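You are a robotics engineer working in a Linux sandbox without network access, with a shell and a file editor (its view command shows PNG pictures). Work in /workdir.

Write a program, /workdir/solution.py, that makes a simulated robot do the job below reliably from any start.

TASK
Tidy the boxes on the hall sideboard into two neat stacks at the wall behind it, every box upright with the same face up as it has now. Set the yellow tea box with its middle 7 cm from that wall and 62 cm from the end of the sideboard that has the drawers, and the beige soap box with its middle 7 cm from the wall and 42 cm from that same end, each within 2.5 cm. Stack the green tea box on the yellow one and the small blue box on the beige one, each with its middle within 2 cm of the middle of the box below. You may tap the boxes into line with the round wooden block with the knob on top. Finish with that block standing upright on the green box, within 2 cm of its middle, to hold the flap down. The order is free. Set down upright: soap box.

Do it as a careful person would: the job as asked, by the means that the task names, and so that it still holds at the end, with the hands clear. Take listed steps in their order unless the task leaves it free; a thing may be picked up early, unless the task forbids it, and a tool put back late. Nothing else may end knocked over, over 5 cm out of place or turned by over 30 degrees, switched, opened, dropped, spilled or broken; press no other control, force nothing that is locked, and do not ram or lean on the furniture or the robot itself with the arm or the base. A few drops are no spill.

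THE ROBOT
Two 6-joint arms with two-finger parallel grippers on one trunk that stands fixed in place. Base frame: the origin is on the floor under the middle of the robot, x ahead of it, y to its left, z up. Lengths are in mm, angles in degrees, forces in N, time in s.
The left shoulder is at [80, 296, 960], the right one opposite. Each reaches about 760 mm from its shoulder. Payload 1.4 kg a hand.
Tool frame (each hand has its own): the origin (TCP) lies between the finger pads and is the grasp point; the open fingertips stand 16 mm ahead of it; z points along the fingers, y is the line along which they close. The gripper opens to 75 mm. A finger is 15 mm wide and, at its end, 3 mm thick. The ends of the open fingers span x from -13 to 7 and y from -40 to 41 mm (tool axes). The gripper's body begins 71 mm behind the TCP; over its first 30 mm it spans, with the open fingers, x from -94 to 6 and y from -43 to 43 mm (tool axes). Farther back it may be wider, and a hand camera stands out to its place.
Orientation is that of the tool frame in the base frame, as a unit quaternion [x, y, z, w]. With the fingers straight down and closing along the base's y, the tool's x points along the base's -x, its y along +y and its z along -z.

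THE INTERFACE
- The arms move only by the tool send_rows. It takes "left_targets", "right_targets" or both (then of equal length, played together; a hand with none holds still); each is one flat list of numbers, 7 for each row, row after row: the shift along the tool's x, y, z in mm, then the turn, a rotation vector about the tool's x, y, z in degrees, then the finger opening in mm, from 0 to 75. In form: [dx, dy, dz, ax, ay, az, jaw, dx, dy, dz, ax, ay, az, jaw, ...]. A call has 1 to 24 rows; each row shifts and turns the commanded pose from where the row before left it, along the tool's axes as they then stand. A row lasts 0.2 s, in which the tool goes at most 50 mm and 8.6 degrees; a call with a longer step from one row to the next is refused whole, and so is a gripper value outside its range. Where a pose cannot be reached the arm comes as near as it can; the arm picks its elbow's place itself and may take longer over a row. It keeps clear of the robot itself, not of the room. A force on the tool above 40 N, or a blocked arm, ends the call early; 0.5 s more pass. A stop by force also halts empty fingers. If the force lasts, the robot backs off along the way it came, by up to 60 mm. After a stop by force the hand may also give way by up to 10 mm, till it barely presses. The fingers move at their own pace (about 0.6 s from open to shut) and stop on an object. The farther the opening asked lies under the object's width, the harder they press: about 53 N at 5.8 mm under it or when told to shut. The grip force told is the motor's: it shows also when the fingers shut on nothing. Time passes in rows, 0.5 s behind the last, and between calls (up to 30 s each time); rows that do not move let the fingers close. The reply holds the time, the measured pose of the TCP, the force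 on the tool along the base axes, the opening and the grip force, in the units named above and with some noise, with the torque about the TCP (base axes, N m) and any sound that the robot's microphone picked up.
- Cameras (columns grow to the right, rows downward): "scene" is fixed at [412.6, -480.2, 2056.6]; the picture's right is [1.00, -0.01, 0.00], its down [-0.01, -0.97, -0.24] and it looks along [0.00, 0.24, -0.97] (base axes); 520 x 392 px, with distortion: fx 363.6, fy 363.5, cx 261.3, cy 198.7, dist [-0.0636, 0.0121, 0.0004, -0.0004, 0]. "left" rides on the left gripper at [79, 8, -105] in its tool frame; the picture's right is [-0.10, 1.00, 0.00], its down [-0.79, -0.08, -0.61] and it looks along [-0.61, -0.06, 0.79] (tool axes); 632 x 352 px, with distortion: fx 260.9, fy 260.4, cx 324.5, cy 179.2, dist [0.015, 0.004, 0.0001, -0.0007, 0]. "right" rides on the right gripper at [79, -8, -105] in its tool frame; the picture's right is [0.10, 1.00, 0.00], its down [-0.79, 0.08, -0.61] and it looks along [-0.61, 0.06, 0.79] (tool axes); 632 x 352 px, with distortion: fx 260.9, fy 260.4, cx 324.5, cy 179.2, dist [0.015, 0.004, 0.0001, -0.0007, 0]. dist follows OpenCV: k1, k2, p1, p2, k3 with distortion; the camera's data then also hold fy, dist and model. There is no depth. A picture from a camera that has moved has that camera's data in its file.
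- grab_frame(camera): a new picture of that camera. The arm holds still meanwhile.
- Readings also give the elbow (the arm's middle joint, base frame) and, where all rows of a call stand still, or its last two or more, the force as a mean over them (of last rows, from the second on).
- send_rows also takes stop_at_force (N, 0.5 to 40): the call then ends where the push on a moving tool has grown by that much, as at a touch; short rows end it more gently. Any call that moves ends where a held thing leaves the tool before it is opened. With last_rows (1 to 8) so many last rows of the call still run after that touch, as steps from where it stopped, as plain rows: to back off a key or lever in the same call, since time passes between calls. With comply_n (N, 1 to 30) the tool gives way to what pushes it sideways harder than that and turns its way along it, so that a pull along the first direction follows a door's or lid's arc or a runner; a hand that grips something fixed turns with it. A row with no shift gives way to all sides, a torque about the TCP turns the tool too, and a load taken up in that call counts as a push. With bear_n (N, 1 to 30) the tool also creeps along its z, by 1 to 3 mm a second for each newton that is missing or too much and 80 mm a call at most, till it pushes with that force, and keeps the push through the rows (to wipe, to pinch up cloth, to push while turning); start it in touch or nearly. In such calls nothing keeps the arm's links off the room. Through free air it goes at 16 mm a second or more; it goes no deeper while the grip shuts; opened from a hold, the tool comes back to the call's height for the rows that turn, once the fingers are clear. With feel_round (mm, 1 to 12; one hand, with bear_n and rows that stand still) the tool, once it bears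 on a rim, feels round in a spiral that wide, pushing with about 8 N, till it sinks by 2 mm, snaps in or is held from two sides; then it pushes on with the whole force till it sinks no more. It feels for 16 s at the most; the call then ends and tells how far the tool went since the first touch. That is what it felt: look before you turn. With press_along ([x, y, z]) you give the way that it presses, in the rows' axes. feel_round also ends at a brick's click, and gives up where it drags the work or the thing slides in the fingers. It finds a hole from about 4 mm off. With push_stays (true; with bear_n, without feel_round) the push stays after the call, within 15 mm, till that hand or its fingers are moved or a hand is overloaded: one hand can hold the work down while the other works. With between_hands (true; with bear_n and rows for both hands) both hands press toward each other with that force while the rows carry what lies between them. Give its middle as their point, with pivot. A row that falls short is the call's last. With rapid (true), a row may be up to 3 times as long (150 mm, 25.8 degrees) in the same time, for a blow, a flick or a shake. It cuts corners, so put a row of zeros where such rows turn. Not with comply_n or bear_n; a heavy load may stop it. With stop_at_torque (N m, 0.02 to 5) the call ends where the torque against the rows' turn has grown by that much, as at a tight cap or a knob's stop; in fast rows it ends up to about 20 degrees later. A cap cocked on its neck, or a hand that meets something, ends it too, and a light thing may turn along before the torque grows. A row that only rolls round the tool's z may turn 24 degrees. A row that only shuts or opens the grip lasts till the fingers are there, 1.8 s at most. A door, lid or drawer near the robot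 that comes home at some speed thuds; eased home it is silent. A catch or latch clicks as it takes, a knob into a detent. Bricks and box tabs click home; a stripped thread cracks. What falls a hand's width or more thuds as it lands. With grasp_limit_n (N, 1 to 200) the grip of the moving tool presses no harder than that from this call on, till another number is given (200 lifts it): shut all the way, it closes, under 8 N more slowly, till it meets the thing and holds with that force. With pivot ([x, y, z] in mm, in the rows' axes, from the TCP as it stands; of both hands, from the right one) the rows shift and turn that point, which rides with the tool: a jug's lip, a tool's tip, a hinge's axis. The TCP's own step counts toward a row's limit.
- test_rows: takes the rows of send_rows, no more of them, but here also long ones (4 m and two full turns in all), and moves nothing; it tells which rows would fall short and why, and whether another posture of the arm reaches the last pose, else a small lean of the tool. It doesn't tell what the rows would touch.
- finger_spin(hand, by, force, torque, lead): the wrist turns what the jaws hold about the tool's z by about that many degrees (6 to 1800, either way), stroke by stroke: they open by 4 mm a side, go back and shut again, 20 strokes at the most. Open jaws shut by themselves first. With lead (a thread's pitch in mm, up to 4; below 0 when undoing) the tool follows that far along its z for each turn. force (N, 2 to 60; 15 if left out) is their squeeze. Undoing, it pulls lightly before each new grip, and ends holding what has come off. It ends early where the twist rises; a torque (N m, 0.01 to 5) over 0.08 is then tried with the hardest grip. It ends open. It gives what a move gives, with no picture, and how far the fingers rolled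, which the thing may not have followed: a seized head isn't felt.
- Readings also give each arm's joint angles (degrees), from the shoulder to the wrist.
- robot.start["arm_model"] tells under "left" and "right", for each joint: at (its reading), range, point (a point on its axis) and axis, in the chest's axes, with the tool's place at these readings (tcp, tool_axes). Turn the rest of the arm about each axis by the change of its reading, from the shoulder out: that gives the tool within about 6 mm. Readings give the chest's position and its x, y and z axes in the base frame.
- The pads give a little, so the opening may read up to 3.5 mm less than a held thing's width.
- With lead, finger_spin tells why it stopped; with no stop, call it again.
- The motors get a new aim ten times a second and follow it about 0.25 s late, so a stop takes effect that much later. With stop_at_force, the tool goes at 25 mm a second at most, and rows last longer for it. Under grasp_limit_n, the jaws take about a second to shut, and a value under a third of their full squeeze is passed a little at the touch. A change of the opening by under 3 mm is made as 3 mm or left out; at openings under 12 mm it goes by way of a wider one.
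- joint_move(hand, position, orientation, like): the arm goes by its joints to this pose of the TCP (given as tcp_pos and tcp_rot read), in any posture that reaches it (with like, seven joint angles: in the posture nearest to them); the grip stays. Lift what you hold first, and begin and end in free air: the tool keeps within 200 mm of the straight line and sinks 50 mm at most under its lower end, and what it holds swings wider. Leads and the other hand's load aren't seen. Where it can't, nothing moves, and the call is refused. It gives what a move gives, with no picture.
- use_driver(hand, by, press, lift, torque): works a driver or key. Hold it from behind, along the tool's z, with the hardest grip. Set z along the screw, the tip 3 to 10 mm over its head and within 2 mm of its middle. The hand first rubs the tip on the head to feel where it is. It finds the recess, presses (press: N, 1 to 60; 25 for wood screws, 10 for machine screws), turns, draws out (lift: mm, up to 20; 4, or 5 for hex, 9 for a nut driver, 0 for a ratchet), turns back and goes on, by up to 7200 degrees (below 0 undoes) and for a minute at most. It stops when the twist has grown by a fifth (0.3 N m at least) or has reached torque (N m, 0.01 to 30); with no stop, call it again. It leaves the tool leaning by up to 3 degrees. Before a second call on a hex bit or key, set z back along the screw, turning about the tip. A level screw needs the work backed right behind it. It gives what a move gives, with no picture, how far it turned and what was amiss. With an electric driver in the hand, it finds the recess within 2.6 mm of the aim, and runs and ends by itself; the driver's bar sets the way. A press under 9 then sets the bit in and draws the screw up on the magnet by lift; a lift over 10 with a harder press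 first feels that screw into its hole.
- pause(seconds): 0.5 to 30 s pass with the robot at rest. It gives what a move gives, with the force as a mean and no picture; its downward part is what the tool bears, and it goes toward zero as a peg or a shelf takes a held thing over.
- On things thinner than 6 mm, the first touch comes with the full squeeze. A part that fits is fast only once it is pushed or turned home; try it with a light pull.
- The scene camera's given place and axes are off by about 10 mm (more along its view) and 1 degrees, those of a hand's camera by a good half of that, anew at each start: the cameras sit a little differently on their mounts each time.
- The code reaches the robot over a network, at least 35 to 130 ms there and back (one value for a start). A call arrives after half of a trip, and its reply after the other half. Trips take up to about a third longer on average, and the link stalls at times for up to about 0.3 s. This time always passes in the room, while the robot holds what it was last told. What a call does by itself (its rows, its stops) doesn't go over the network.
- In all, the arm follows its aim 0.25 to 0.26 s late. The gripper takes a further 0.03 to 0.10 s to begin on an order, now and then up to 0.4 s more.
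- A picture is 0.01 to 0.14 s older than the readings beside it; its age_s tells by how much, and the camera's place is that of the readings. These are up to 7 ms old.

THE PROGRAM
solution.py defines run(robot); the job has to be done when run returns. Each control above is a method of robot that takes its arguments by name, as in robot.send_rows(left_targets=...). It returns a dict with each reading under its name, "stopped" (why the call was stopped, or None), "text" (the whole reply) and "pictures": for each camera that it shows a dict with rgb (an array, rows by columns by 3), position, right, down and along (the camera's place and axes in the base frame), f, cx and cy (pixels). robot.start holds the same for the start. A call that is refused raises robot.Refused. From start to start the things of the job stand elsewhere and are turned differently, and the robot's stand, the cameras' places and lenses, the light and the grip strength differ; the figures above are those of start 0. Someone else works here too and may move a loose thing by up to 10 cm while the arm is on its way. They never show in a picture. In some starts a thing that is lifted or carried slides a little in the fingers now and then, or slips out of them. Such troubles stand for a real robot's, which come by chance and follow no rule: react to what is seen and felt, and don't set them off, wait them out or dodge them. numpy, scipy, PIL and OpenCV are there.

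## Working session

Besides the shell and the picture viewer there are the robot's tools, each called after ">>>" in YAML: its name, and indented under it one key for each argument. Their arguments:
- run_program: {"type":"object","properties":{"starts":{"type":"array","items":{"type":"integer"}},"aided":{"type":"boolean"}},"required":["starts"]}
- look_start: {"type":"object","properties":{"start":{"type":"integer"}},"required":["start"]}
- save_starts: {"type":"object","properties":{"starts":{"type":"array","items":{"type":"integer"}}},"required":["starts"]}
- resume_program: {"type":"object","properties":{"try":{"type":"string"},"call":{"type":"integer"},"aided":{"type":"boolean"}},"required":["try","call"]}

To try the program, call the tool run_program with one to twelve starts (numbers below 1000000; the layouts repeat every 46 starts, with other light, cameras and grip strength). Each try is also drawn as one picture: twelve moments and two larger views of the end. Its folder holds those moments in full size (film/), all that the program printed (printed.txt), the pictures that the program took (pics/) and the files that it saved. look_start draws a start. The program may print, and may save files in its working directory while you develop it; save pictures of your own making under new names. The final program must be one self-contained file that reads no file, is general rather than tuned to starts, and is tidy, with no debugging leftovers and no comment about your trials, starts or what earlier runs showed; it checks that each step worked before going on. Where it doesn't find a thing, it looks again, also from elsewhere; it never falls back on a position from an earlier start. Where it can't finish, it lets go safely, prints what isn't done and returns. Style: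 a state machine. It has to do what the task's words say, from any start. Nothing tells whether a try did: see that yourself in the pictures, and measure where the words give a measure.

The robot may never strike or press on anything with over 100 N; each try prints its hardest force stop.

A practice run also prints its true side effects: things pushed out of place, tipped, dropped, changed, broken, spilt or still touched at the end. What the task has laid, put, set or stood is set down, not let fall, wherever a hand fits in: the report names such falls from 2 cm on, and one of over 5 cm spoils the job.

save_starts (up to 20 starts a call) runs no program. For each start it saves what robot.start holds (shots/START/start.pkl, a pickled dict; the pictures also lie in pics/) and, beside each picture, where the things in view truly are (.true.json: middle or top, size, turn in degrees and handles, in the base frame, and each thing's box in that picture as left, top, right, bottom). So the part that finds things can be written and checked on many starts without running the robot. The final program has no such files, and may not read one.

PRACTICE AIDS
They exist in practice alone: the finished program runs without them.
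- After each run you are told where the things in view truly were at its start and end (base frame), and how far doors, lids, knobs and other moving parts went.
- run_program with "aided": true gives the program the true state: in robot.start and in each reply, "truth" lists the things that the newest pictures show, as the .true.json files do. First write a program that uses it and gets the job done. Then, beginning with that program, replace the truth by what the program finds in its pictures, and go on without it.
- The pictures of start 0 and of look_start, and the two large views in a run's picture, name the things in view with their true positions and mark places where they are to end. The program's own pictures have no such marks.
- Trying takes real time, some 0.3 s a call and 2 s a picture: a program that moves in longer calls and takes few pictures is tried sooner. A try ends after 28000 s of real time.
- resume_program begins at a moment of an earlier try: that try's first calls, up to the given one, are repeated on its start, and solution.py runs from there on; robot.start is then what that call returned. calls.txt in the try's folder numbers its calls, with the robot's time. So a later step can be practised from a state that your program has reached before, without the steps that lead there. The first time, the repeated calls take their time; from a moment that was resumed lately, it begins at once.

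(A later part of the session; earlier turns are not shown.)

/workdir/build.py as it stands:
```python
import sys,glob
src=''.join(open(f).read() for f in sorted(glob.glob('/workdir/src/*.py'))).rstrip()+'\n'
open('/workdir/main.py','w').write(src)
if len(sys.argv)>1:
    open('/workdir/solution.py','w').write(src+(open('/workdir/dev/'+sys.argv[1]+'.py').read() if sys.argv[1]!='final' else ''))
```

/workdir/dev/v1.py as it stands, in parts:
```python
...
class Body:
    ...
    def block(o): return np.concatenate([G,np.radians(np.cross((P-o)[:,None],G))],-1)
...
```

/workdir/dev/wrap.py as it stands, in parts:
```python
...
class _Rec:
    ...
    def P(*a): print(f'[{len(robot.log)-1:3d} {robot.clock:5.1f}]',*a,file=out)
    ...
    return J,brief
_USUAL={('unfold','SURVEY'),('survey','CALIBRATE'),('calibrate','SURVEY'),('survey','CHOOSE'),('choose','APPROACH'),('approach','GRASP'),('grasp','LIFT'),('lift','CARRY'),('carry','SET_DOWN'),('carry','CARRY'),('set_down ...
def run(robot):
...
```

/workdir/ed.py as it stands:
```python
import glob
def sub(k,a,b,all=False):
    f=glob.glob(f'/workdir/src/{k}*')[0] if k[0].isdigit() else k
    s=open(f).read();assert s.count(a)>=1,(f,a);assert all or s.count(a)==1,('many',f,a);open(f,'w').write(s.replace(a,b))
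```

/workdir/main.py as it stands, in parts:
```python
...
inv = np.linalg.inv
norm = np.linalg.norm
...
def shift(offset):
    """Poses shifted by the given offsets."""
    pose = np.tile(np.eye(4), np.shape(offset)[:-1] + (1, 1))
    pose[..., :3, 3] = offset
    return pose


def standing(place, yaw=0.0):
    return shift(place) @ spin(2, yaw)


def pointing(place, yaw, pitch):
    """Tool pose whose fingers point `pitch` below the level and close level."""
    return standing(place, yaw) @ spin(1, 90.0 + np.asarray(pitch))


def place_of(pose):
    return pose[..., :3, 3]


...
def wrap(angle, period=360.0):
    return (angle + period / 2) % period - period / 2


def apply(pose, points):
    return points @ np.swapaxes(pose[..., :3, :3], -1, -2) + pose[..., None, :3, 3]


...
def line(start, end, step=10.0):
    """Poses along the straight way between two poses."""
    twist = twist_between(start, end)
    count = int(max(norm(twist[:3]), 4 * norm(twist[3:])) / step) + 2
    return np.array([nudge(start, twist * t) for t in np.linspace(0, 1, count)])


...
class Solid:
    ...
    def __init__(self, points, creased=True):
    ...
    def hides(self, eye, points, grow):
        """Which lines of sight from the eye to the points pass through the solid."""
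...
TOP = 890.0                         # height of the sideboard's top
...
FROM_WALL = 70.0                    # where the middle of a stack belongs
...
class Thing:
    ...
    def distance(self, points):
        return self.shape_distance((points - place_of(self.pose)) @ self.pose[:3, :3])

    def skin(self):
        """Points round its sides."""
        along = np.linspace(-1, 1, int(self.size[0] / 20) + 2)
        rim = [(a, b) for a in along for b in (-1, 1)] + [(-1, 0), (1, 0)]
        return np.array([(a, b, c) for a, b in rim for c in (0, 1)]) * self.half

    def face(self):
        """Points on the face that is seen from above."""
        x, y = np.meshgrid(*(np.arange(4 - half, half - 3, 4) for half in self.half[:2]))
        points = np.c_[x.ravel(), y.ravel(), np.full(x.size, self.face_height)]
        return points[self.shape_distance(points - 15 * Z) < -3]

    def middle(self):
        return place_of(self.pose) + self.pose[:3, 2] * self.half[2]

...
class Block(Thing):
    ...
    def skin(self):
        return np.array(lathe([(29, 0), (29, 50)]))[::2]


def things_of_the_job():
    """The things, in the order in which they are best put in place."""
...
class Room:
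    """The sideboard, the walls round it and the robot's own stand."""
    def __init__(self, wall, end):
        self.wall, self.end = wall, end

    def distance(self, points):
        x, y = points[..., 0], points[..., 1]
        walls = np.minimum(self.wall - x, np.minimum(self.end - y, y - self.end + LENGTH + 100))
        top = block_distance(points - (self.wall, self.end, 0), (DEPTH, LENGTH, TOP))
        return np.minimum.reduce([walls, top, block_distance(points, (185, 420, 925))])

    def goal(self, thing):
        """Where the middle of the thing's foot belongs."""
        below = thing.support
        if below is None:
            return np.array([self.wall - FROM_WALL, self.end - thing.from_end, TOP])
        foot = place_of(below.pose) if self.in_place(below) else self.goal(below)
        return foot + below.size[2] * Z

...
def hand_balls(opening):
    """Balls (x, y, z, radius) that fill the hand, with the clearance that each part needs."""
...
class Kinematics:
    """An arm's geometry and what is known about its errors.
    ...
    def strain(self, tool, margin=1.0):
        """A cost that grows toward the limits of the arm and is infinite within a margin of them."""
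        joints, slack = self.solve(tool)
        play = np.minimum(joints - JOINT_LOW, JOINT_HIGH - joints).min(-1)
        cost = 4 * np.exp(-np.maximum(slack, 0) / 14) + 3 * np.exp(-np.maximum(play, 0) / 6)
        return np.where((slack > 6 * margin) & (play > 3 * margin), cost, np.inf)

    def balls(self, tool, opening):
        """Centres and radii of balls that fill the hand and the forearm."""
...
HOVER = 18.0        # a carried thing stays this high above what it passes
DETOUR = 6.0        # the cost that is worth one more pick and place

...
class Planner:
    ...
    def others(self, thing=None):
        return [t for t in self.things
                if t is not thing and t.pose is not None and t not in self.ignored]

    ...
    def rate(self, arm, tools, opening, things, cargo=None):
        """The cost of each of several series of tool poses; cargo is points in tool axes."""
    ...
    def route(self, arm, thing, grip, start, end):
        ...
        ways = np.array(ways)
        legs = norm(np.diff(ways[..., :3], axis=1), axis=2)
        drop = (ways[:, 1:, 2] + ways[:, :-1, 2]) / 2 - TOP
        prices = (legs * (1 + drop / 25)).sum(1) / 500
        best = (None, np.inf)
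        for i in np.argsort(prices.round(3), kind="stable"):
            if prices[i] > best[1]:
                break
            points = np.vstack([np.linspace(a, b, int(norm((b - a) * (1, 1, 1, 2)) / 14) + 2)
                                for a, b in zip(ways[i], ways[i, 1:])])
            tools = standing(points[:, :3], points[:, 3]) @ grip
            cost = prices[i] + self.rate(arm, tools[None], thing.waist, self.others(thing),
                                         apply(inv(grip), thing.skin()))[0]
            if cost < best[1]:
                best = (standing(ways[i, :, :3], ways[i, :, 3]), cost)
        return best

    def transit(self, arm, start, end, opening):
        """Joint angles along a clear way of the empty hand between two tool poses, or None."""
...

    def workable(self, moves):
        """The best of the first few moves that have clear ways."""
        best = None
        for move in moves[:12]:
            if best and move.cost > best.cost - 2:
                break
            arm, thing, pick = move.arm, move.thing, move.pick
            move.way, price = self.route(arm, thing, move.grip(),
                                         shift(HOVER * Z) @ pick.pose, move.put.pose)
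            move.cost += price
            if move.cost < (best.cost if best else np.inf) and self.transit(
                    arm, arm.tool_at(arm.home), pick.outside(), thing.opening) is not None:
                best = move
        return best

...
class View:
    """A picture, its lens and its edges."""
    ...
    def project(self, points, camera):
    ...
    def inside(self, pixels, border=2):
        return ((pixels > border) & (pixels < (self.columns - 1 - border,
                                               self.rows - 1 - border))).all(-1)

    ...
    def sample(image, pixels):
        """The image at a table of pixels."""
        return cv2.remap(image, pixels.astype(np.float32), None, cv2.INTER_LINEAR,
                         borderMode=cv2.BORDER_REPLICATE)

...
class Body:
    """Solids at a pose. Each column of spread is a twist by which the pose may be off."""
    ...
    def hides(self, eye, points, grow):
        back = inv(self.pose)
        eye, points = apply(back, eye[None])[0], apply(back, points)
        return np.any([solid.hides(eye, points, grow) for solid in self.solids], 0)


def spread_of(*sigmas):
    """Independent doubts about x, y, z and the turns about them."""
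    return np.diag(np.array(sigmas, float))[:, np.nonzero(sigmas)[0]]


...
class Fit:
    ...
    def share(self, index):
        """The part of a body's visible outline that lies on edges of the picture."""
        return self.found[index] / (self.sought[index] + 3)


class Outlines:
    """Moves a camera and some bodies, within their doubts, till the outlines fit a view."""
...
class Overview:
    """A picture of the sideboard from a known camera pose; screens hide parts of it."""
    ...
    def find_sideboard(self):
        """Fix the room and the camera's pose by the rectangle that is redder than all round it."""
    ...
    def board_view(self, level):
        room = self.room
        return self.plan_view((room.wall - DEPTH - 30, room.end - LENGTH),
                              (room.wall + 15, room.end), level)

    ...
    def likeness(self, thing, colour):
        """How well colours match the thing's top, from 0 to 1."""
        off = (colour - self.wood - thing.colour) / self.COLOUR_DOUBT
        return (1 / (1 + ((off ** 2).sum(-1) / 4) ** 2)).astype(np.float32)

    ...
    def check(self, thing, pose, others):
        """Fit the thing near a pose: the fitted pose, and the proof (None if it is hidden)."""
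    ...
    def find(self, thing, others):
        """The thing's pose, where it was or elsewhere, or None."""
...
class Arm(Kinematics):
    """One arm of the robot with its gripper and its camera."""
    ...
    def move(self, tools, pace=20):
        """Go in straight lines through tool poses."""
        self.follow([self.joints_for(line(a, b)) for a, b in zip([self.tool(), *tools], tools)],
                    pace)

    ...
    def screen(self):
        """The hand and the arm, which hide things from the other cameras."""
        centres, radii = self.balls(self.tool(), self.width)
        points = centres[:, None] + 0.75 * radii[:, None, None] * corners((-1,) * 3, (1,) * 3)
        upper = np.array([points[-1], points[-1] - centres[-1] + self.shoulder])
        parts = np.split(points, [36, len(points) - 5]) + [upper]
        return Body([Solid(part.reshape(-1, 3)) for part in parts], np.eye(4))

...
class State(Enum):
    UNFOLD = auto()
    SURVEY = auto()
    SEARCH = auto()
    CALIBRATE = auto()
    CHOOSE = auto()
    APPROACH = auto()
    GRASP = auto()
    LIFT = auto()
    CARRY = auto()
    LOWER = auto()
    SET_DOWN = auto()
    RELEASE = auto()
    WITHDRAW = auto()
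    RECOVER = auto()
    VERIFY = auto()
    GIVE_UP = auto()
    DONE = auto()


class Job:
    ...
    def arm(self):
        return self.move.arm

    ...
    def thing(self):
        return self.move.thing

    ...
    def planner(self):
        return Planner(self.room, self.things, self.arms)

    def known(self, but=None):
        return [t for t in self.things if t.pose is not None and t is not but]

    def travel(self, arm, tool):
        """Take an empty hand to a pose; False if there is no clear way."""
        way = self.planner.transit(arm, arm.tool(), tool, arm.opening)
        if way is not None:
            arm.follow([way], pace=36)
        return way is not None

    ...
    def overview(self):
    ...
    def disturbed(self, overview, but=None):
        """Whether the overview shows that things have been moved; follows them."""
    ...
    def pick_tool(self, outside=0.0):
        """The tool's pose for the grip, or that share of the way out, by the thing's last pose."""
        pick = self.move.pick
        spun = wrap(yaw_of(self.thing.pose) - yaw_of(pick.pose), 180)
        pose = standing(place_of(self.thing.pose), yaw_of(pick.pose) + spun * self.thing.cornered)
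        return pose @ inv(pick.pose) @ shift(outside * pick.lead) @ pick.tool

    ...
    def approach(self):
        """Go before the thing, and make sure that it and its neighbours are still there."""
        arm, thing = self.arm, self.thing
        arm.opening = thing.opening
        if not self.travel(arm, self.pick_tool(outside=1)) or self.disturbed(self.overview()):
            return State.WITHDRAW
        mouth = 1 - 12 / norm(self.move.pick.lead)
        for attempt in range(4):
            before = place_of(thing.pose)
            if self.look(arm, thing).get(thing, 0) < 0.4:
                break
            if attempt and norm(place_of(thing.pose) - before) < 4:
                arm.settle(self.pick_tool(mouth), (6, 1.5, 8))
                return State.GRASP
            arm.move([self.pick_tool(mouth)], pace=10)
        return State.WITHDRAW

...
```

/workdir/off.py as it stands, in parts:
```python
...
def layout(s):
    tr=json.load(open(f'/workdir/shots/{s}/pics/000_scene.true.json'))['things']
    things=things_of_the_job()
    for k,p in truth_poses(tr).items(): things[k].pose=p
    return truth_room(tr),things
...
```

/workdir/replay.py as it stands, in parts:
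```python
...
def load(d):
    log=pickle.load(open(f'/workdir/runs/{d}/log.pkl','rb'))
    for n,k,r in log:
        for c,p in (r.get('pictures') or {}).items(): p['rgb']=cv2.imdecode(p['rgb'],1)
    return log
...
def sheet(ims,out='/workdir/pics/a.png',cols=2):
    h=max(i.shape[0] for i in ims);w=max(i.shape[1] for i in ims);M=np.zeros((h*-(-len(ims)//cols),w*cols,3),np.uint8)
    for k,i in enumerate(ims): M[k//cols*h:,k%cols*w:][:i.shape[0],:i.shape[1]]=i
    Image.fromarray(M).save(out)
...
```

```bash
cd /workdir && python - <<'E'
from ed import sub
sub('20','"""The round wooden block, which is held by its knob."""','"""The round wooden block with a knob on top."""')
sub('20','''            [(28, 0), (29, 3), (29, 50), (11, 60)],
            [(12.5, 55), (12.5, 88)],
            [(11, 81), (17.5, 91), (17, 96), (10, 102)])]
        self.waist = 30.0
''','''            [(28, 0), (29, 3), (29, 50), (11, 60)],
            [(12, 55), (12, 88)],
            [(11, 81), (17.5, 91), (17, 96), (10, 102)])]
        self.neck = 24.0
''')
sub('20','''        self.waist = self.size[1]
        self.face_height = self.size[2]
''','''        self.waist = self.neck = self.size[1]       # its width at a grip, and the least
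        self.face_height = self.size[2]
''')
sub('20','''(-0.17, 0.29, 0.59), 68, 25,
                  (0,), (72, 78, 84), support=green)''','''(-0.17, 0.29, 0.59), 75, 25,
                  (0,), (20, 25, 30, 36, 42), support=green)''')
sub('40','thing.half[0] + pad[:, 0], thing.size[2] - pad[:, 2]','thing.half[0] + pad[:, 0], thing.face_height - pad[:, 2]')
sub('40','hand_balls(thing.opening if thing.cornered else thing.waist + 10)','hand_balls(thing.opening)')
sub('40','''        knob = self.room.goal(block) + (block.heights[1] + HOVER) * Z
        for setback in (4.0, 8.0, 12.0):
            knob[0] = self.room.wall - FROM_WALL - setback
            tools = pointing(knob, ''','''        place = self.room.goal(block) + (block.heights[1] + HOVER) * Z
        for setback in (4.0, 8.0, 12.0):
            place[0] = self.room.wall - FROM_WALL - setback
            tools = pointing(place, ''')
sub('80','''        return self.grip is not None and -9 < self.arm.width - self.thing.waist < 14
''','''        return (self.grip is not None
                and self.thing.neck - 9 < self.arm.width < self.thing.waist + 14)
''')
E
python build.py && python - <<'E'
from off import *
import collections
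print([(s,int(layout(s)[0].wall)) for s in range(40)])
E
OMP_NUM_THREADS=1 python off.py 0 24 32 38 25 29 30
```

```text
[(0, 750), (1, 750), (2, 750), (3, 750), (4, 750), (5, 750), (6, 750), (7, 750), (8, 750), (9, 750), (10, 750), (11, 750), (12, 750), (13, 750), (14, 750), (15, 750), (16, 750), (17, 750), (18, 750), (19, 750), (20, 750), (21, 750), (22, 750), (23, 750), (24, 800), (25, 750), (26, 750), (27, 750), (28, 750), (29, 750), (30, 750), (31, 750), (32, 800), (33, 750), (34, 750), (35, 750), (36, 750), (37, 750), (38, 700), (39, 750)]
 0 OK  n=7 14s  soap:r p33 b-0 h38 s-12 >571,-10,0 z18 c16 | soap:r p33 b20 h38 s-0 >672,-10,0 z18 c9 | blue:r p18 b18 h75 s-0 >668,-10,0 z18 c7 | gree:r p42 b14 h34 s-0 >510,-10,0 z93 c10 | yell:r p42 b14 h34 s-0 >676,-210,0 z18 c2 | gree:r p36 b28 h34 s-0 >676,-210,0 z93 c5 | bloc:r p21 b-0 h20 s-0 >672,-210,0 z18 c6
24 OK  n=8 15s  blue:r p24 b-0 h64 s-0 >458,-50,0 z18 c11 | soap:l p27 b28 h51 s-0 >722,40,0 z18 c17 | blue:l p12 b18 h52 s-0 >722,40,0 z18 c6 | gree:r p48 b-0 h51 s-0 >460,40,0 z18 c10 | yell:r p36 b28 h34 s-0 >726,-160,0 z18 c4 | gree:r p21 b14 h34 s-0 >726,-160,0 z18 c5 | bloc:r p42 b0 h30 s0 >454,-80,45 z18 c8 | bloc:r p15 b-0 h20 s-0 >722,-160,15 z18 c7
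32 OK  n=8 17s  soap:l p36 b10 h38 s-0 >718,190,0 z18 c8 | blue:l p33 b-0 h52 s24 >508,280,0 z18 c10 | blue:l p24 b18 h52 s-0 >718,190,0 z18 c3 | gree:l p48 b14 h51 s-0 >485,100,0 z18 c11 | yell:r p27 b40 h51 s-0 >718,-10,0 z18 c13 | gree:r p12 b28 h34 s-0 >714,-10,0 z18 c7 | bloc:l p42 b-0 h30 s-0 >454,70,-15 z18 c10 | bloc:r p6 b-0 h20 s0 >710,-10,30 z93 c10
38 OK  n=8 17s  soap:l p48 b-0 h30 s-0 >626,90,0 z18 c6 | blue:l p36 b10 h52 s12 >433,210,0 z18 c5 | blue:l p33 b10 h52 s-0 >626,90,0 z18 c2 | gree:r p60 b-0 h43 s-0 >510,-360,0 z93 c10 | yell:r p42 b14 h34 s-0 >626,-110,0 z18 c2 | gree:r p36 b28 h34 s-0 >626,-110,0 z18 c4 | bloc:l p42 b0 h30 s0 >379,-30,-30 z18 c7 | bloc:r p24 b-0 h20 s-0 >626,-110,0 z93 c7
25 OK  n=8 21s  bloc:l p48 b-0 h36 s0 >429,-100,-60 z93 c16 | soap:l p36 b-0 h38 s-0 >676,140,0 z18 c4 | blue:l p60 b-0 h52 s12 >458,260,0 z18 c7 | blue:l p27 b10 h52 s-0 >676,140,0 z18 c3 | yell:r p36 b28 h34 s-0 >676,-60,0 z18 c5 | bloc:r p36 b-0 h25 s-0 >429,-160,0 z18 c7 | gree:r p30 b28 h34 s-0 >672,-60,0 z18 c5 | bloc:r p21 b-0 h20 s-0 >668,-60,15 z18 c7
29 OK  n=9 20s  soap:l p48 b-0 h30 s12 >596,140,0 z18 c8 | soap:l p42 b10 h30 s-0 >676,140,0 z18 c3 | blue:l p60 b-0 h52 s12 >458,260,0 z18 c6 | blue:l p27 b10 h52 s-0 >676,140,0 z18 c3 | gree:l p48 b-0 h34 s-0 >460,110,0 z18 c8 | yell:r p36 b28 h34 s-0 >676,-60,0 z18 c3 | gree:r p24 b28 h34 s-0 >676,-60,0 z123 c7 | bloc:l p42 b0 h30 s0 >429,-10,-30 z18 c8 | bloc:r p18 b-0 h20 s-0 >672,-60,15 z18 c7
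30 OK  n=8 12s  soap:l p42 b-0 h30 s12 >571,180,0 z18 c9 | soap:l p42 b-0 h30 s-0 >676,240,0 z18 c2 | blue:l p66 b10 h52 s-0 >458,360,0 z18 c6 | blue:l p30 b-0 h52 s-0 >676,240,0 z18 c3 | gree:l p60 b-0 h43 s-0 >460,150,0 z18 c8 | yell:l p36 b28 h34 s-0 >676,40,0 z18 c4 | gree:l p24 b28 h43 s-0 >676,40,0 z18 c5 | bloc:l p18 b-0 h20 s0 >672,40,-15 z18 c8
```

```bash
cd /workdir && python - <<'E'
from ed import sub
sub('40','''            points = np.vstack([np.linspace(a, b, int(norm((b - a) * (1, 1, 1, 2)) / 14) + 2)
                                for a, b in zip(ways[i], ways[i, 1:])])
            tools = standing(points[:, :3], points[:, 3]) @ grip
            cost = prices[i] + self.rate(arm, tools[None], thing.waist, self.others(thing),
                                         apply(inv(grip), thing.skin()))[0]
''','''            parts = [np.linspace(a, b, int(norm((b - a) * (1, 1, 1, 2)) / 14) + 2)
                     for a, b in zip(ways[i], ways[i, 1:])]
            points = np.vstack(parts)
            poses = standing(points[:, :3], points[:, 3])
            cost = prices[i] + self.rate(arm, poses[None] @ grip, thing.waist, self.others(thing),
                                         apply(inv(grip), thing.skin()))[0]
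            slid = apply(poses[:-len(parts[-1])], thing.skin() - SLIDE * Z)
            cost += 0.3 * sum((t.distance(slid).min(1) < 0).sum() for t in self.others(thing))
''')
sub('40','''DETOUR = 6.0 ''','''SLIDE = 40.0        # it should clear the other things even if it slides down so far
DETOUR = 6.0 ''')
sub('40','''    def workable(self, moves):''','''    def descent(self, arm, tool, opening):
        """Poses a short step apart that lead straight down to one, if possible from over the things."""
        centres, radii = arm.balls(tool, opening)
        rise = max(TOP + 115 - (centres[:, 2] - radii).min(), 0)
        tools = shift(np.linspace(rise, 0, int(np.ceil(rise / 50)) + 1)[:, None] * Z) @ tool
        while len(tools) > 1 and not (np.isfinite(arm.strain(tools[:-1], 0.5)).all()
                                      and self.transit(arm, arm.tool(), tools[0], opening) is not None):
            tools = tools[1:]
        return tools

    def workable(self, moves):''')
sub('80','''        """Go before the thing, and make sure that it and its neighbours are still there."""
        arm, thing = self.arm, self.thing
        arm.opening = thing.opening
        if not self.travel(arm, self.pick_tool(outside=1)) or self.disturbed(self.overview()):
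            return State.WITHDRAW
        mouth''','''        """Come down before the thing in steps, checking that nothing has been moved meanwhile."""
        arm, thing = self.arm, self.thing
        arm.opening = thing.opening
        first, *steps = self.planner.descent(arm, self.pick_tool(outside=1), thing.opening)
        if not self.travel(arm, first) or self.disturbed(self.overview()):
            return State.WITHDRAW
        for tool in steps:
            arm.move([tool], pace=16)
            if self.disturbed(self.overview()):
                return State.WITHDRAW
        return State.ALIGN

    def align(self):
        """Bring the open fingers to the thing's end, guided by the hand's camera."""
        arm, thing = self.arm, self.thing
        mouth''')
sub('80','''    APPROACH = auto()
''','''    APPROACH = auto()
    ALIGN = auto()
''')
sub('dev/wrap.py',"('approach','GRASP')","('approach','ALIGN'),('align','GRASP')")
E
python build.py; cat mkset.log
```

```text
013_start0 33 203 203
013_start11 42 246 246
```

```bash
cd /workdir && grep -n "chk bloc\|SURVEY\|SEARCH" runs/014_start30/out.txt | head -40; python - <<'E'
import sys,importlib
S=importlib.import_module('sol_014');sys.modules['solution']=S
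import replay,cv2,numpy as np
from PIL import Image
ims=[]
for run in('014_start30','014_start20'):
    log=replay.load(run)
    n,k,r=[l for l in log if l[0]=='grab_frame' and l[1]['camera']=='scene'][0]
    p=r['pictures']['scene'];v=S.View(p)
    t=[t for t in r['truth'] if 'grat' in t['name']][0];u=v.project(np.array(t['centre'],float),v.pose).astype(int)
    print(t['centre'],u)
    im=np.pad(p['rgb'],((60,60),(60,60),(0,0)))[u[1]:u[1]+120,u[0]:u[0]+120]
    ims.append(cv2.resize(im,None,fx=5,fy=5,interpolation=cv2.INTER_CUBIC))
replay.sheet(ims)
E
```

```text
5:[  6  13.4] UNFOLD -> SURVEY 
17:[  7  13.4]    chk bloc 0.49 [365.5 205.  890. ]
18:[  7  13.4]    chk bloc 0.44 [365.4 232.5 890. ]
19:[  7  13.4]    chk bloc 0.43 [365.2 179.3 890. ]
20:[  7  13.4]    chk bloc 0.39 [366.2 262.8 890. ]
21:[  7  13.4] SURVEY -> SEARCH soap e[-0.4  1.3  0. ] y-1 tilt 0/0 | blue e[-1.7  0.8  0. ] y-3 tilt 0/0 | yell e[-0.8  0.8  0. ] y-0 tilt 0/0 | gree e[-1.1  0.8  0. ] y-0 tilt 0/0 | bloc NONE
23:[  9  17.5]    chk bloc 0.4 [367.1 390.3 890. ]
24:[  9  17.5]    chk bloc 0.34 [368.9 359.8 890. ]
25:[  9  17.5]    chk bloc 0.52 [364.9 211.5 890. ]
26:[  9  17.5]    chk bloc 0.35 [367.5 420.5 890. ]
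27:[  9  17.5]    chk bloc 0.14 [393.7  33.5 962. ]
29:[ 10  17.5]    chk bloc 0.03 [ 398.3 -401.1  890. ]
30:[ 10  17.5]    chk bloc 0.19 [ 611.6 -397.7  890. ]
31:[ 10  17.5]    chk bloc 0.13 [699.9 408.7 890. ]
32:[ 10  17.5]    chk bloc 0.1 [727.5 423.8 890. ]
33:[ 10  17.5]    chk bloc 0.22 [433.8 -13.  962. ]
36:[ 13  23.4]    chk bloc 0.47 [365.3 206.1 890. ]
37:[ 13  23.4]    chk bloc 0.42 [369.3 290.3 890. ]
38:[ 13  23.4]    chk bloc 0.45 [365.4 232.3 890. ]
39:[ 13  23.4]    chk bloc 0.37 [367.8 363.  890. ]
40:[ 13  23.4]    chk bloc 0.11 [394.8  22.8 962. ]
42:[ 14  23.4]    chk bloc 0.46 [493.8 233.6 890. ]
43:[ 14  23.4]    chk bloc 0.37 [493.4 204.1 890. ]
44:[ 14  23.4]    chk bloc 0.08 [ 704.3 -227.3  890. ]
45:[ 14  23.4]    chk bloc 0.0 [ 728.  -257.1  890. ]
46:[ 14  23.4]    chk bloc 0.11 [499.9  12.6 962. ]
47:[ 14  23.4]    chk bloc 0.25 [466.7  56.  962. ]
50:[ 17  29.2]    chk bloc 0.48 [365.4 207.7 890. ]
51:[ 17  29.2]    chk bloc 0.43 [365.3 232.7 890. ]
52:[ 17  29.2]    chk bloc 0.45 [365.1 179.  890. ]
53:[ 17  29.2]    chk bloc 0.43 [366.5 261.9 890. ]
54:[ 17  29.2]    chk bloc 0.13 [393.3  26.7 962. ]
56:[ 18  29.2]    chk bloc 0.63 [378.9 226.1 890. ]
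57:[ 18  29.2]    chk bloc 0.39 [409.2 288.  890. ]
58:[ 18  29.2]    chk bloc 0.02 [449.  528.9 890. ]
59:[ 18  29.2]    chk bloc 0.48 [496.7 185.4 890. ]
61:[ 19  33.0] SEARCH -> CALIBRATE 
74:[ 31  49.8] CALIBRATE -> SURVEY 
75:[ 32  49.8]    chk bloc 0.54 [378.6 228.8 890. ]
76:[ 32  49.8]    chk bloc 0.47 [365.5 204.2 890. ]
[378.0, 245.0, 941.0] [280 199]
[368.0, 99.0, 941.0] [289 177]
```

View /workdir/pics/a.png

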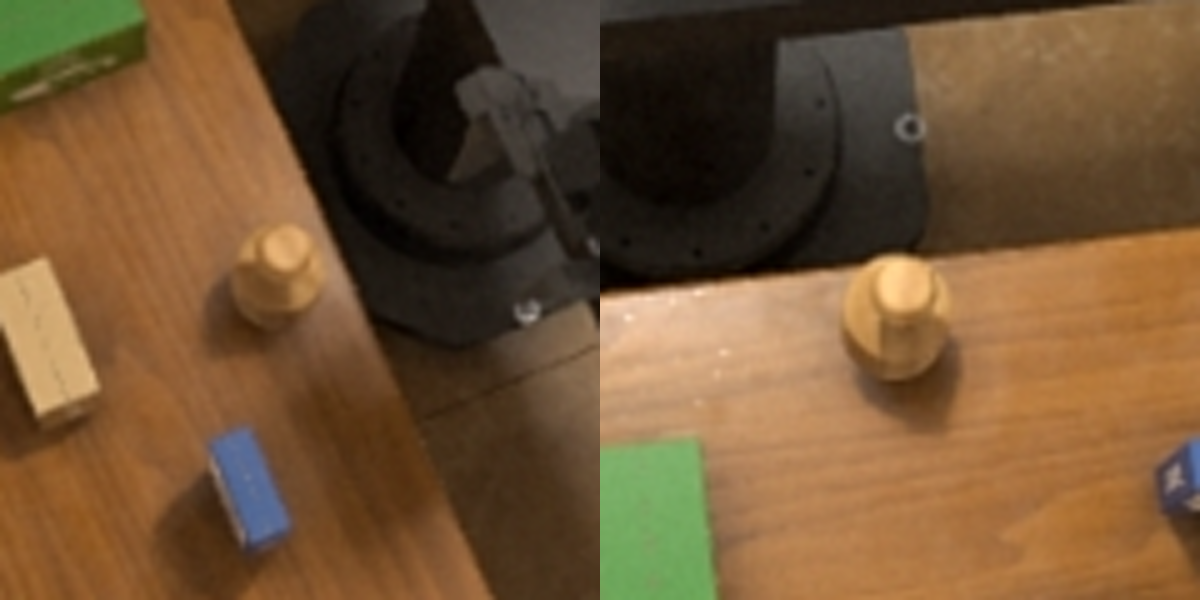

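>>> save_starts:
  starts: [46,47,48,49,50,51,52,53,54,55,56,57,58,59,60,61,62,63,64,65]

```text
shots/46: start.pkl, pics/000_scene.true.json, pics/000_right.true.json, pics/000_left.true.json
shots/47: start.pkl, pics/000_scene.true.json, pics/000_right.true.json, pics/000_left.true.json
shots/48: start.pkl, pics/000_scene.true.json, pics/000_right.true.json, pics/000_left.true.json
shots/49: start.pkl, pics/000_scene.true.json, pics/000_right.true.json, pics/000_left.true.json
shots/50: start.pkl, pics/000_scene.true.json, pics/000_right.true.json, pics/000_left.true.json
shots/51: start.pkl, pics/000_scene.true.json, pics/000_right.true.json, pics/000_left.true.json
shots/52: start.pkl, pics/000_scene.true.json, pics/000_right.true.json, pics/000_left.true.json
shots/53: start.pkl, pics/000_scene.true.json, pics/000_right.true.json, pics/000_left.true.json
shots/54: start.pkl, pics/000_scene.true.json, pics/000_right.true.json, pics/000_left.true.json
shots/55: start.pkl, pics/000_scene.true.json, pics/000_right.true.json, pics/000_left.true.json
shots/56: start.pkl, pics/000_scene.true.json, pics/000_right.true.json, pics/000_left.true.json
shots/57: start.pkl, pics/000_scene.true.json, pics/000_right.true.json, pics/000_left.true.json
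shots/58: start.pkl, pics/000_scene.true.json, pics/000_right.true.json, pics/000_left.true.json
shots/59: start.pkl, pics/000_scene.true.json, pics/000_right.true.json, pics/000_left.true.json
shots/60: start.pkl, pics/000_scene.true.json, pics/000_right.true.json, pics/000_left.true.json
shots/61: start.pkl, pics/000_scene.true.json, pics/000_right.true.json, pics/000_left.true.json
shots/62: start.pkl, pics/000_scene.true.json, pics/000_right.true.json, pics/000_left.true.json
shots/63: start.pkl, pics/000_scene.true.json, pics/000_right.true.json, pics/000_left.true.json
shots/64: start.pkl, pics/000_scene.true.json, pics/000_right.true.json, pics/000_left.true.json
shots/65: start.pkl, pics/000_scene.true.json, pics/000_right.true.json, pics/000_left.true.json
```

```bash
cd /workdir && cat mkset.log; ls shots | tr '\n' ' '; ls *.py | tr '\n' ' '
```

```text
013_start0 33 203 203
013_start11 42 246 246
013_start12 37 226 226
013_start13 37 229 229
013_start14 41 248 248
013_start15 37 230 230
013_start16 37 230 230
013_start17 37 231 231
Traceback (most recent call last):
  File "/workdir/mkset.py", line 6, in <module>
    R=S._Rec(replay.Fake(replay.load(run),10**6));J,b=S._instrument(R,io.StringIO())
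                         ~~~~~~~~~~~^^^^^
  File "/workdir/replay.py", line 7, in load
    log=pickle.load(open(f'/workdir/runs/{d}/log.pkl','rb'))
                    ~~~~^^^^^^^^^^^^^^^^^^^^^^^^^^^^^^^^^^^
FileNotFoundError: [Errno 2] No such file or directory: '/workdir/runs/013_start18/log.pkl'
013_start19 37 227 227
013_start2 33 206 206
0 1 10 11 12 13 14 15 16 17 18 19 2 20 21 22 23 24 25 26 27 28 29 3 30 31 32 33 34 35 36 37 38 39 4 46 47 48 49 5 50 51 52 53 54 55 56 57 58 59 6 60 61 62 63 64 65 7 8 9 b.py build.py cam0.py ed.py ff.py fr1.py fr2.py fr3.py fr4.py fr5.py kin.py kin0.py main.py mem.py mkheld.py mkset.py mos.py moves.py off.py offs.py replay.py sol_012.py sol_013.py sol_014.py solution.py stat.py summ.py t1.py t2.py t3.py t4.py t5.py t6.py t7.py theld.py tscene.py vheld.py 
```

>>> save_starts:
  starts: [66,67,68,69,70,71,72,73,74,75,76,77,78,79,80,81,82,83,84,85]

```text
shots/66: start.pkl, pics/000_scene.true.json, pics/000_right.true.json, pics/000_left.true.json
shots/67: start.pkl, pics/000_scene.true.json, pics/000_right.true.json, pics/000_left.true.json
shots/68: start.pkl, pics/000_scene.true.json, pics/000_right.true.json, pics/000_left.true.json
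shots/69: start.pkl, pics/000_scene.true.json, pics/000_right.true.json, pics/000_left.true.json
shots/70: start.pkl, pics/000_scene.true.json, pics/000_right.true.json, pics/000_left.true.json
shots/71: start.pkl, pics/000_scene.true.json, pics/000_right.true.json, pics/000_left.true.json
shots/72: start.pkl, pics/000_scene.true.json, pics/000_right.true.json, pics/000_left.true.json
shots/73: start.pkl, pics/000_scene.true.json, pics/000_right.true.json, pics/000_left.true.json
shots/74: start.pkl, pics/000_scene.true.json, pics/000_right.true.json, pics/000_left.true.json
shots/75: start.pkl, pics/000_scene.true.json, pics/000_right.true.json, pics/000_left.true.json
shots/76: start.pkl, pics/000_scene.true.json, pics/000_right.true.json, pics/000_left.true.json
shots/77: start.pkl, pics/000_scene.true.json, pics/000_right.true.json, pics/000_left.true.json
shots/78: start.pkl, pics/000_scene.true.json, pics/000_right.true.json, pics/000_left.true.json
shots/79: start.pkl, pics/000_scene.true.json, pics/000_right.true.json, pics/000_left.true.json
shots/80: start.pkl, pics/000_scene.true.json, pics/000_right.true.json, pics/000_left.true.json
shots/81: start.pkl, pics/000_scene.true.json, pics/000_right.true.json, pics/000_left.true.json
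shots/82: start.pkl, pics/000_scene.true.json, pics/000_right.true.json, pics/000_left.true.json
shots/83: start.pkl, pics/000_scene.true.json, pics/000_right.true.json, pics/000_left.true.json
shots/84: start.pkl, pics/000_scene.true.json, pics/000_right.true.json, pics/000_left.true.json
shots/85: start.pkl, pics/000_scene.true.json, pics/000_right.true.json, pics/000_left.true.json
```

```bash
cd /workdir && cat tscene.py
```

```text
import sys,pickle,io,importlib
import numpy as np
S=importlib.import_module('sol_013'); sys.modules['solution']=S
import replay
from sol_013 import *
for d in sys.argv[1:]:
    R=S._Rec(replay.Fake(replay.load(d),10**6));J,b=S._instrument(R,io.StringIO())
    f=S.Job.overview;o=[]
    def g(self,f=f):
        ov=f(self)
        if self.grip is not None and self.stages>0:
            t=self.thing;T=R.truth[J.things.index(t)];true=np.array(T['centre'])+np.array([J.room.wall,J.room.end,0])-R.corner
            p,proof=ov.check(t,t.pose,self.known(t));e0=t.middle()-true;e1=e0+place_of(p)-place_of(t.pose)
            o.append((J.things.index(t),t.pose[2,3]>930,proof or 0,*e0,*e1[:2]))
        return ov
    S.Job.overview=g
    try: J.run()
    except replay.End: pass
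    S.Job.overview=f
    np.save(f'/tmp/ts_{d}.npy',o)
```

```bash
cd /workdir && cat > bench.py <<'E'
import pickle,json,types,glob,os
from main import *
import off
np.set_printoptions(precision=2,suppress=True,linewidth=190)
SHOTS=list(range(40))+list(range(46,86))
def shot(s):
    st=pickle.load(open(f'shots/{s}/start.pkl','rb'));rob=types.SimpleNamespace(start=st)
    arms=[Arm(rob,'left'),Arm(rob,'right')];v=View(st['pictures']['scene'])
    ov=Overview(v,v.pose,[a.screen() for a in arms]);f=f'sets/cam{s}.pkl'
    if os.path.exists(f): c,r=pickle.load(open(f,'rb'));ov.camera,ov.room=c,Room(*r)
    else:
        ov.find_sideboard()
        if ov.room is None: return None,None
        pickle.dump((ov.camera,(ov.room.wall,ov.room.end)),open(f,'wb'))
    room,things=off.layout(s)
    for t in things: t.pose=shift((ov.room.wall-room.wall,ov.room.end-room.end,0))@t.pose
    return ov,things
def rows(run):
    log=pickle.load(open(f'runs/{run}/log.pkl','rb'))
    for r in pickle.load(open(f'sets/{run}.pkl','rb'))[0]:
        def make(r=r):
            p=dict(log[r['idx']][2]['pictures']['scene']);p['rgb']=cv2.imdecode(p['rgb'],1);arms=[]
            for n,m,e,j,w in r['arms']:
                a=Arm.__new__(Arm);Kinematics.__init__(a,n,m);a.errors,a.joints,a.width=e,j,w;arms.append(a)
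            things=things_of_the_job()
            for t,q in zip(things,r['poses']): t.pose=q
            return Overview(View(p),r['camera'],[a.screen() for a in arms],Room(*r['room'])),things
        yield r,make
RUNS=sorted(os.path.basename(f)[:-4] for f in glob.glob('sets/0*.pkl'))
E
OMP_NUM_THREADS=1 python - <<'E'
from bench import *
import replay
ims=[]
for s in SHOTS:
    ov,things=shot(s)
    if ov is None: print('no room',s);continue
    u=ov.view.project(things[4].middle(),ov.camera).round().astype(int)
    im=np.pad(ov.view.lens['rgb'],((22,22),(22,22),(0,0)))[u[1]:u[1]+44,u[0]:u[0]+44]
    im=cv2.resize(im,None,fx=3,fy=3,interpolation=cv2.INTER_CUBIC);cv2.putText(im,str(s),(2,12),0,.45,(255,255,255),1);ims.append(im)
replay.sheet(ims,cols=10)
E
```

```text
(no output)
```

View /workdir/pics/a.png

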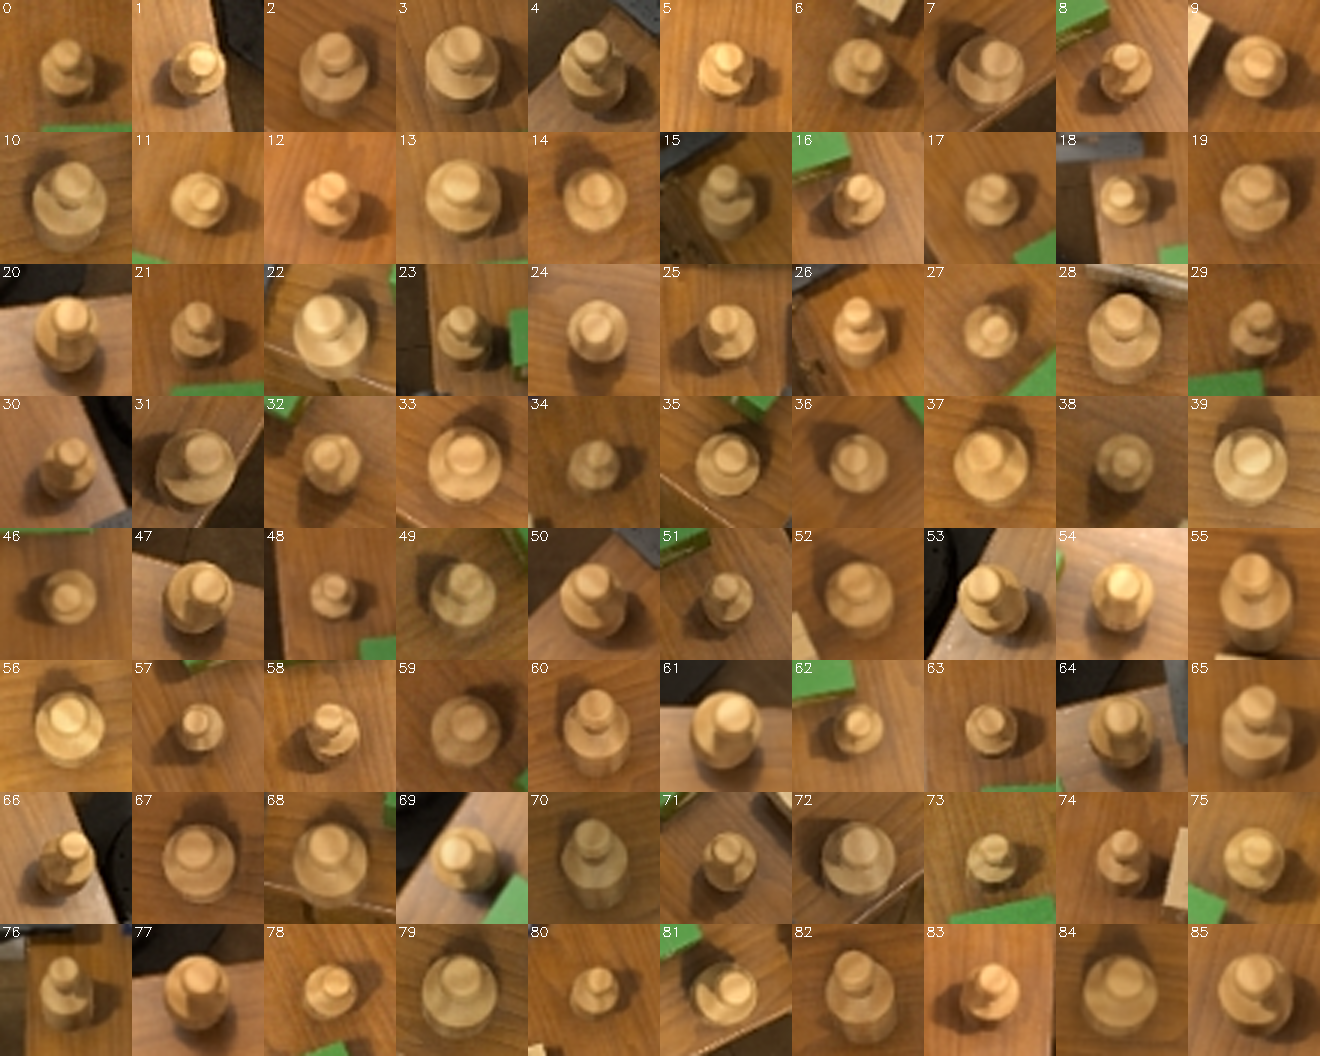

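```bash
cd /workdir && cat > tfind.py <<'E'
from bench import *
import sys
bad=0;P=[]
for s in SHOTS:
    ov,true=shot(s);things=things_of_the_job();known=lambda:[t for t in things if t.pose is not None]
    for t in sorted(things,key=lambda t:-norm(t.colour[:2])): t.pose=ov.find(t,known())
    pr=[ov.check(t,t.pose,[o for o in true if o is not t])[1] for t in true];P.append([p if p is not None else np.nan for p in pr])
    e=[None if t.pose is None else round(norm(place_of(t.pose)-place_of(u.pose))) for t,u in zip(things,true)]
    if any(x is None or x>7 for x in e) or np.nanmin(P[-1])<.65: print(s,e,np.array(P[-1]),flush=True)
print(np.nanpercentile(P,[0,5,25,50],axis=0))
E
time OMP_NUM_THREADS=1 python tfind.py; tail -3 mkset.log
```

```text
20 [2, 2, 3, 3, None] [0.88 0.85 0.89 0.92 0.67]
23 [1, 3, 2, 2, 8] [0.87 0.79 0.73 0.91 0.58]
30 [2, 2, 1, 1, None] [0.87 0.83 0.93 0.96 0.56]
54 [1, 1, 3, 2, None] [0.91 0.82 0.86 0.82 0.69]
64 [2, 2, 3, 3, 6] [0.98 0.9  0.87 0.94 0.64]
66 [1, 1, 2, 1, None] [0.86 0.88 0.89 0.96 0.64]
67 [1, 1, 1, 0, 0] [0.91 0.82 0.65 0.96 0.74]
69 [2, 1, 0, 0, None] [0.89 0.8  0.71 0.96 0.79]
[[0.75 0.68 0.65 0.77 0.56]
 [0.83 0.75 0.76 0.81 0.65]
 [0.87 0.84 0.86 0.87 0.72]
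 [0.91 0.89 0.89 0.92 0.77]]
014_start25 57 215 215
014_start26 33 204 204
014_start27 33 208 208
real	1m41.540s
user	1m39.957s
sys	0m0.147s
```

```bash
cd /workdir && python - <<'E'
from ed import sub
sub('20','''    cornered = True
''','''    cornered = True
    rings = ()                      # heights and radii of circles in its outline
''')
sub('20','''    cornered = False
''','''    cornered = False
    rings = ((50, 29), (93, 17.5))
''')
sub('60','''    def candidates(self, thing, below, others):
        """Free poses on the sideboard or on a thing at which a like patch lies, the best first."""''','''    def roundness(self, level, radius):
        """How clearly edges at a level form a circle round each cell, up to 1."""
        colour = self.board_view(level)[1]
        dx, dy = np.gradient(colour, axis=(0, 1))
        edges = ((dx + 1j * dy) ** 2).sum(2)
        edges /= abs(edges) + 0.003
        cells = np.arange(-12, 13) * self.CELL
        offsets = cells[:, None] + 1j * cells
        ring = np.exp(-((abs(offsets) - radius) / self.CELL) ** 2)
        ring = ring / ring.sum() * np.exp(2j * np.angle(offsets))
        return cv2.filter2D(edges.real, -1, ring.real) + cv2.filter2D(edges.imag, -1, ring.imag)

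    def candidates(self, thing, below, others):
        """Free poses on the sideboard or on a thing at which a like patch lies, the best first."""''')
E
python build.py; OMP_NUM_THREADS=1 python - <<'E'
from bench import *
out=[]
for s in SHOTS:
    ov,true=shot(s);b=true[4]
    pts,col,seen=ov.board_view(TOP+55);lk=ov.likeness(b,col)*seen
    cells=np.arange(-26,27)*3.;g=np.hypot(cells[:,None],cells)-29;inner,ring=g<0,(g>3)&(g<12)
    C=cv2.filter2D(lk,-1,inner/inner.sum()-.7*ring/ring.sum())
    R1,R2=ov.roundness(TOP+50,29),ov.roundness(TOP+93,17.5)
    d=norm(pts[...,:2]-b.pose[:2,3],axis=2);free=np.all([o.distance(pts-35*Z)>5 for o in true[:4]],0)&(pts[...,0]<ov.room.wall-23)
    row=[]
    for M in (C,R1,R2,R1+R2,C+R1+R2,.5*C+R1+R2): row+=[M[d<7].max(),M[(d>25)&free].max()]
    out.append(row)
out=np.array(out)
for k,n in enumerate('C R1 R2 R1+R2 C+R .5C+R'.split()):
    print(n,'true',np.percentile(out[:,2*k],[0,5,50]),'false',np.percentile(out[:,2*k+1],[50,95,100]),'diff',np.percentile(out[:,2*k]-out[:,2*k+1],[0,5,50]))
E
```

```text
C true [0.31 0.43 0.68] false [0.48 0.57 0.63] diff [-0.22 -0.1   0.21]
R1 true [0.33 0.5  0.72] false [0.51 0.68 0.7 ] diff [-0.22 -0.03  0.19]
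R2 true [0.39 0.43 0.52] false [0.48 0.64 0.68] diff [-0.17 -0.09  0.04]
R1+R2 true [0.71 0.89 1.17] false [0.84 1.04 1.07] diff [-0.2  -0.01  0.35]
C+R true [1.08 1.29 1.88] false [0.95 1.11 1.25] diff [0.04 0.24 0.93]
.5C+R true [0.9  1.09 1.51] false [0.88 1.08 1.1 ] diff [-0.06  0.19  0.65]
```

```bash
cd /workdir && python - <<'E'
from ed import sub
sub('60','''        yaws, maps = np.arange(0, 180, 10 if thing.cornered else 180), []
''','''        circles = sum(self.roundness(level + height, radius) for height, radius in thing.rings)
        yaws, maps = np.arange(0, 180, 10 if thing.cornered else 180), []
''')
sub('60','''            maps.append(cv2.filter2D(likeness, -1, inner / inner.sum() - 0.7 * ring / ring.sum())
                        * (free & off_wall))''','''            patch = cv2.filter2D(likeness, -1, inner / inner.sum() - 0.7 * ring / ring.sum())
            maps.append((patch + circles) * (free & off_wall))''')
E
python build.py; cat > tproof.py <<'E'
"""likeness and share of true poses and of false candidates"""
from bench import *
import sys
def parts(ov,thing,pose,others):
    screens=ov.screens+[Body(t.solids,t.pose) for t in others]
    points=apply(pose,thing.face());shown=~np.any([s.hides(place_of(ov.camera),points,3) for s in screens],0)&ov.view.inside(ov.view.project(points,ov.camera))
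    if shown.mean()<.3: return None
    fit=Outlines(ov.view,Body([],ov.camera),[Body(thing.solids,pose,spread_of(4,4,0,0,0,5))],screens,spacing=1.5).fit(tries=2)
    if fit is None: return None
    px=ov.view.project(apply(fit.poses[1],thing.face()[shown]),ov.camera)
    return [shown.mean(),ov.likeness(thing,ov.view.sample(ov.view.colour,px[None])).mean(),fit.share(0),fit.sought[0],*place_of(fit.poses[1])]
out=[]
def do(tag,ov,things,skip=None):
    for k,t in enumerate(things):
        if k==skip or t.pose is None: continue
        others=[o for o in things if o is not t and o.pose is not None]
        p=parts(ov,t,t.pose,others)
        if p: out.append((tag,k,1,*p[:4],norm(p[4:]-place_of(t.pose)),p[6]-TOP))
        for below in [None]+[o for o in others if o is t.support]:
            for pose in ov.candidates(t,below,others):
                if norm(place_of(pose)-place_of(t.pose))>20:
                    p=parts(ov,t,pose,others)
                    if p: out.append((tag,k,0,*p[:4],norm(p[4:]-place_of(t.pose)),p[6]-TOP))
if sys.argv[1]=='shots':
    for s in SHOTS: do(f'{s}',*shot(s))
else:
    for run in RUNS[int(sys.argv[1])::2]:
        for i,(r,make) in enumerate(rows(run)):
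            if i%4!=len(run)%4 or r['poses'][0] is None: continue
            ov,things=make();T=r['truth']
            if any(T[k][2]>8 for k in T): continue
            for k,t in enumerate(things):
                if k in T: t.pose=standing(T[k][0]-t.half[2]*Z,T[k][1])
            do(f"{run}:{r['idx']}:{r['state']}",ov,things,r['held'])
pickle.dump(out,open(f'/tmp/proof_{sys.argv[1]}.pkl','wb'))
E
export OMP_NUM_THREADS=1; tail -2 mkset.log; (timeout 570 python tproof.py shots; timeout 300 python tproof.py 0) & timeout 570 python tproof.py 1; wait; ls /tmp/proof*
```

```text
014_start27 33 208 208
014_start28 39 234 234
/tmp/proof_0.pkl
/tmp/proof_1.pkl
/tmp/proof_shots.pkl
```

```bash
cd /workdir && tail -3 mkset.log; python - <<'E'
import pickle,numpy as np,matplotlib
matplotlib.use('Agg');import matplotlib.pyplot as plt
E
python - <<'E'
import pickle,numpy as np,cv2
O=sum((pickle.load(open(f'/tmp/proof_{k}.pkl','rb')) for k in('shots','0','1')),[])
tags=np.array([o[0] for o in O]);A=np.array([o[1:] for o in O],float)
im=np.full((2*420,3*420,3),255,np.uint8)
for k in range(5):
    ox,oy=k%3*420+10,k//3*420+410
    for g in np.arange(0,1.01,.2): cv2.line(im,(ox+int(g*400),oy),(ox+int(g*400),oy-400),(220,)*3);cv2.line(im,(ox,oy-int(g*400)),(ox+400,oy-int(g*400)),(220,)*3)
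    cv2.putText(im,'soap blue yell gree bloc'.split()[k],(ox+5,oy-380),0,.6,(0,0,0))
    for a in A[A[:,0]==k]:
        c=((0,150,0) if a[2]>.7 else (255,150,0)) if a[1] else ((0,0,255) if a[2]>.7 else (255,0,255))
        cv2.circle(im,(ox+int(a[3]*400),oy-int(a[4]*400)),2,c,-1)
cv2.imwrite('pics/a.png',im);print(len(A))
E
```

```text
Not done, these are not in place: beige soap box, small blue box, yellow tea box, green tea box, wooden block
014_start30 20 88 88
014_start31 37 238 238
5770Traceback (most recent call last):
  File "<stdin>", line 1, in <module>
ModuleNotFoundError: No module named 'matplotlib'
```

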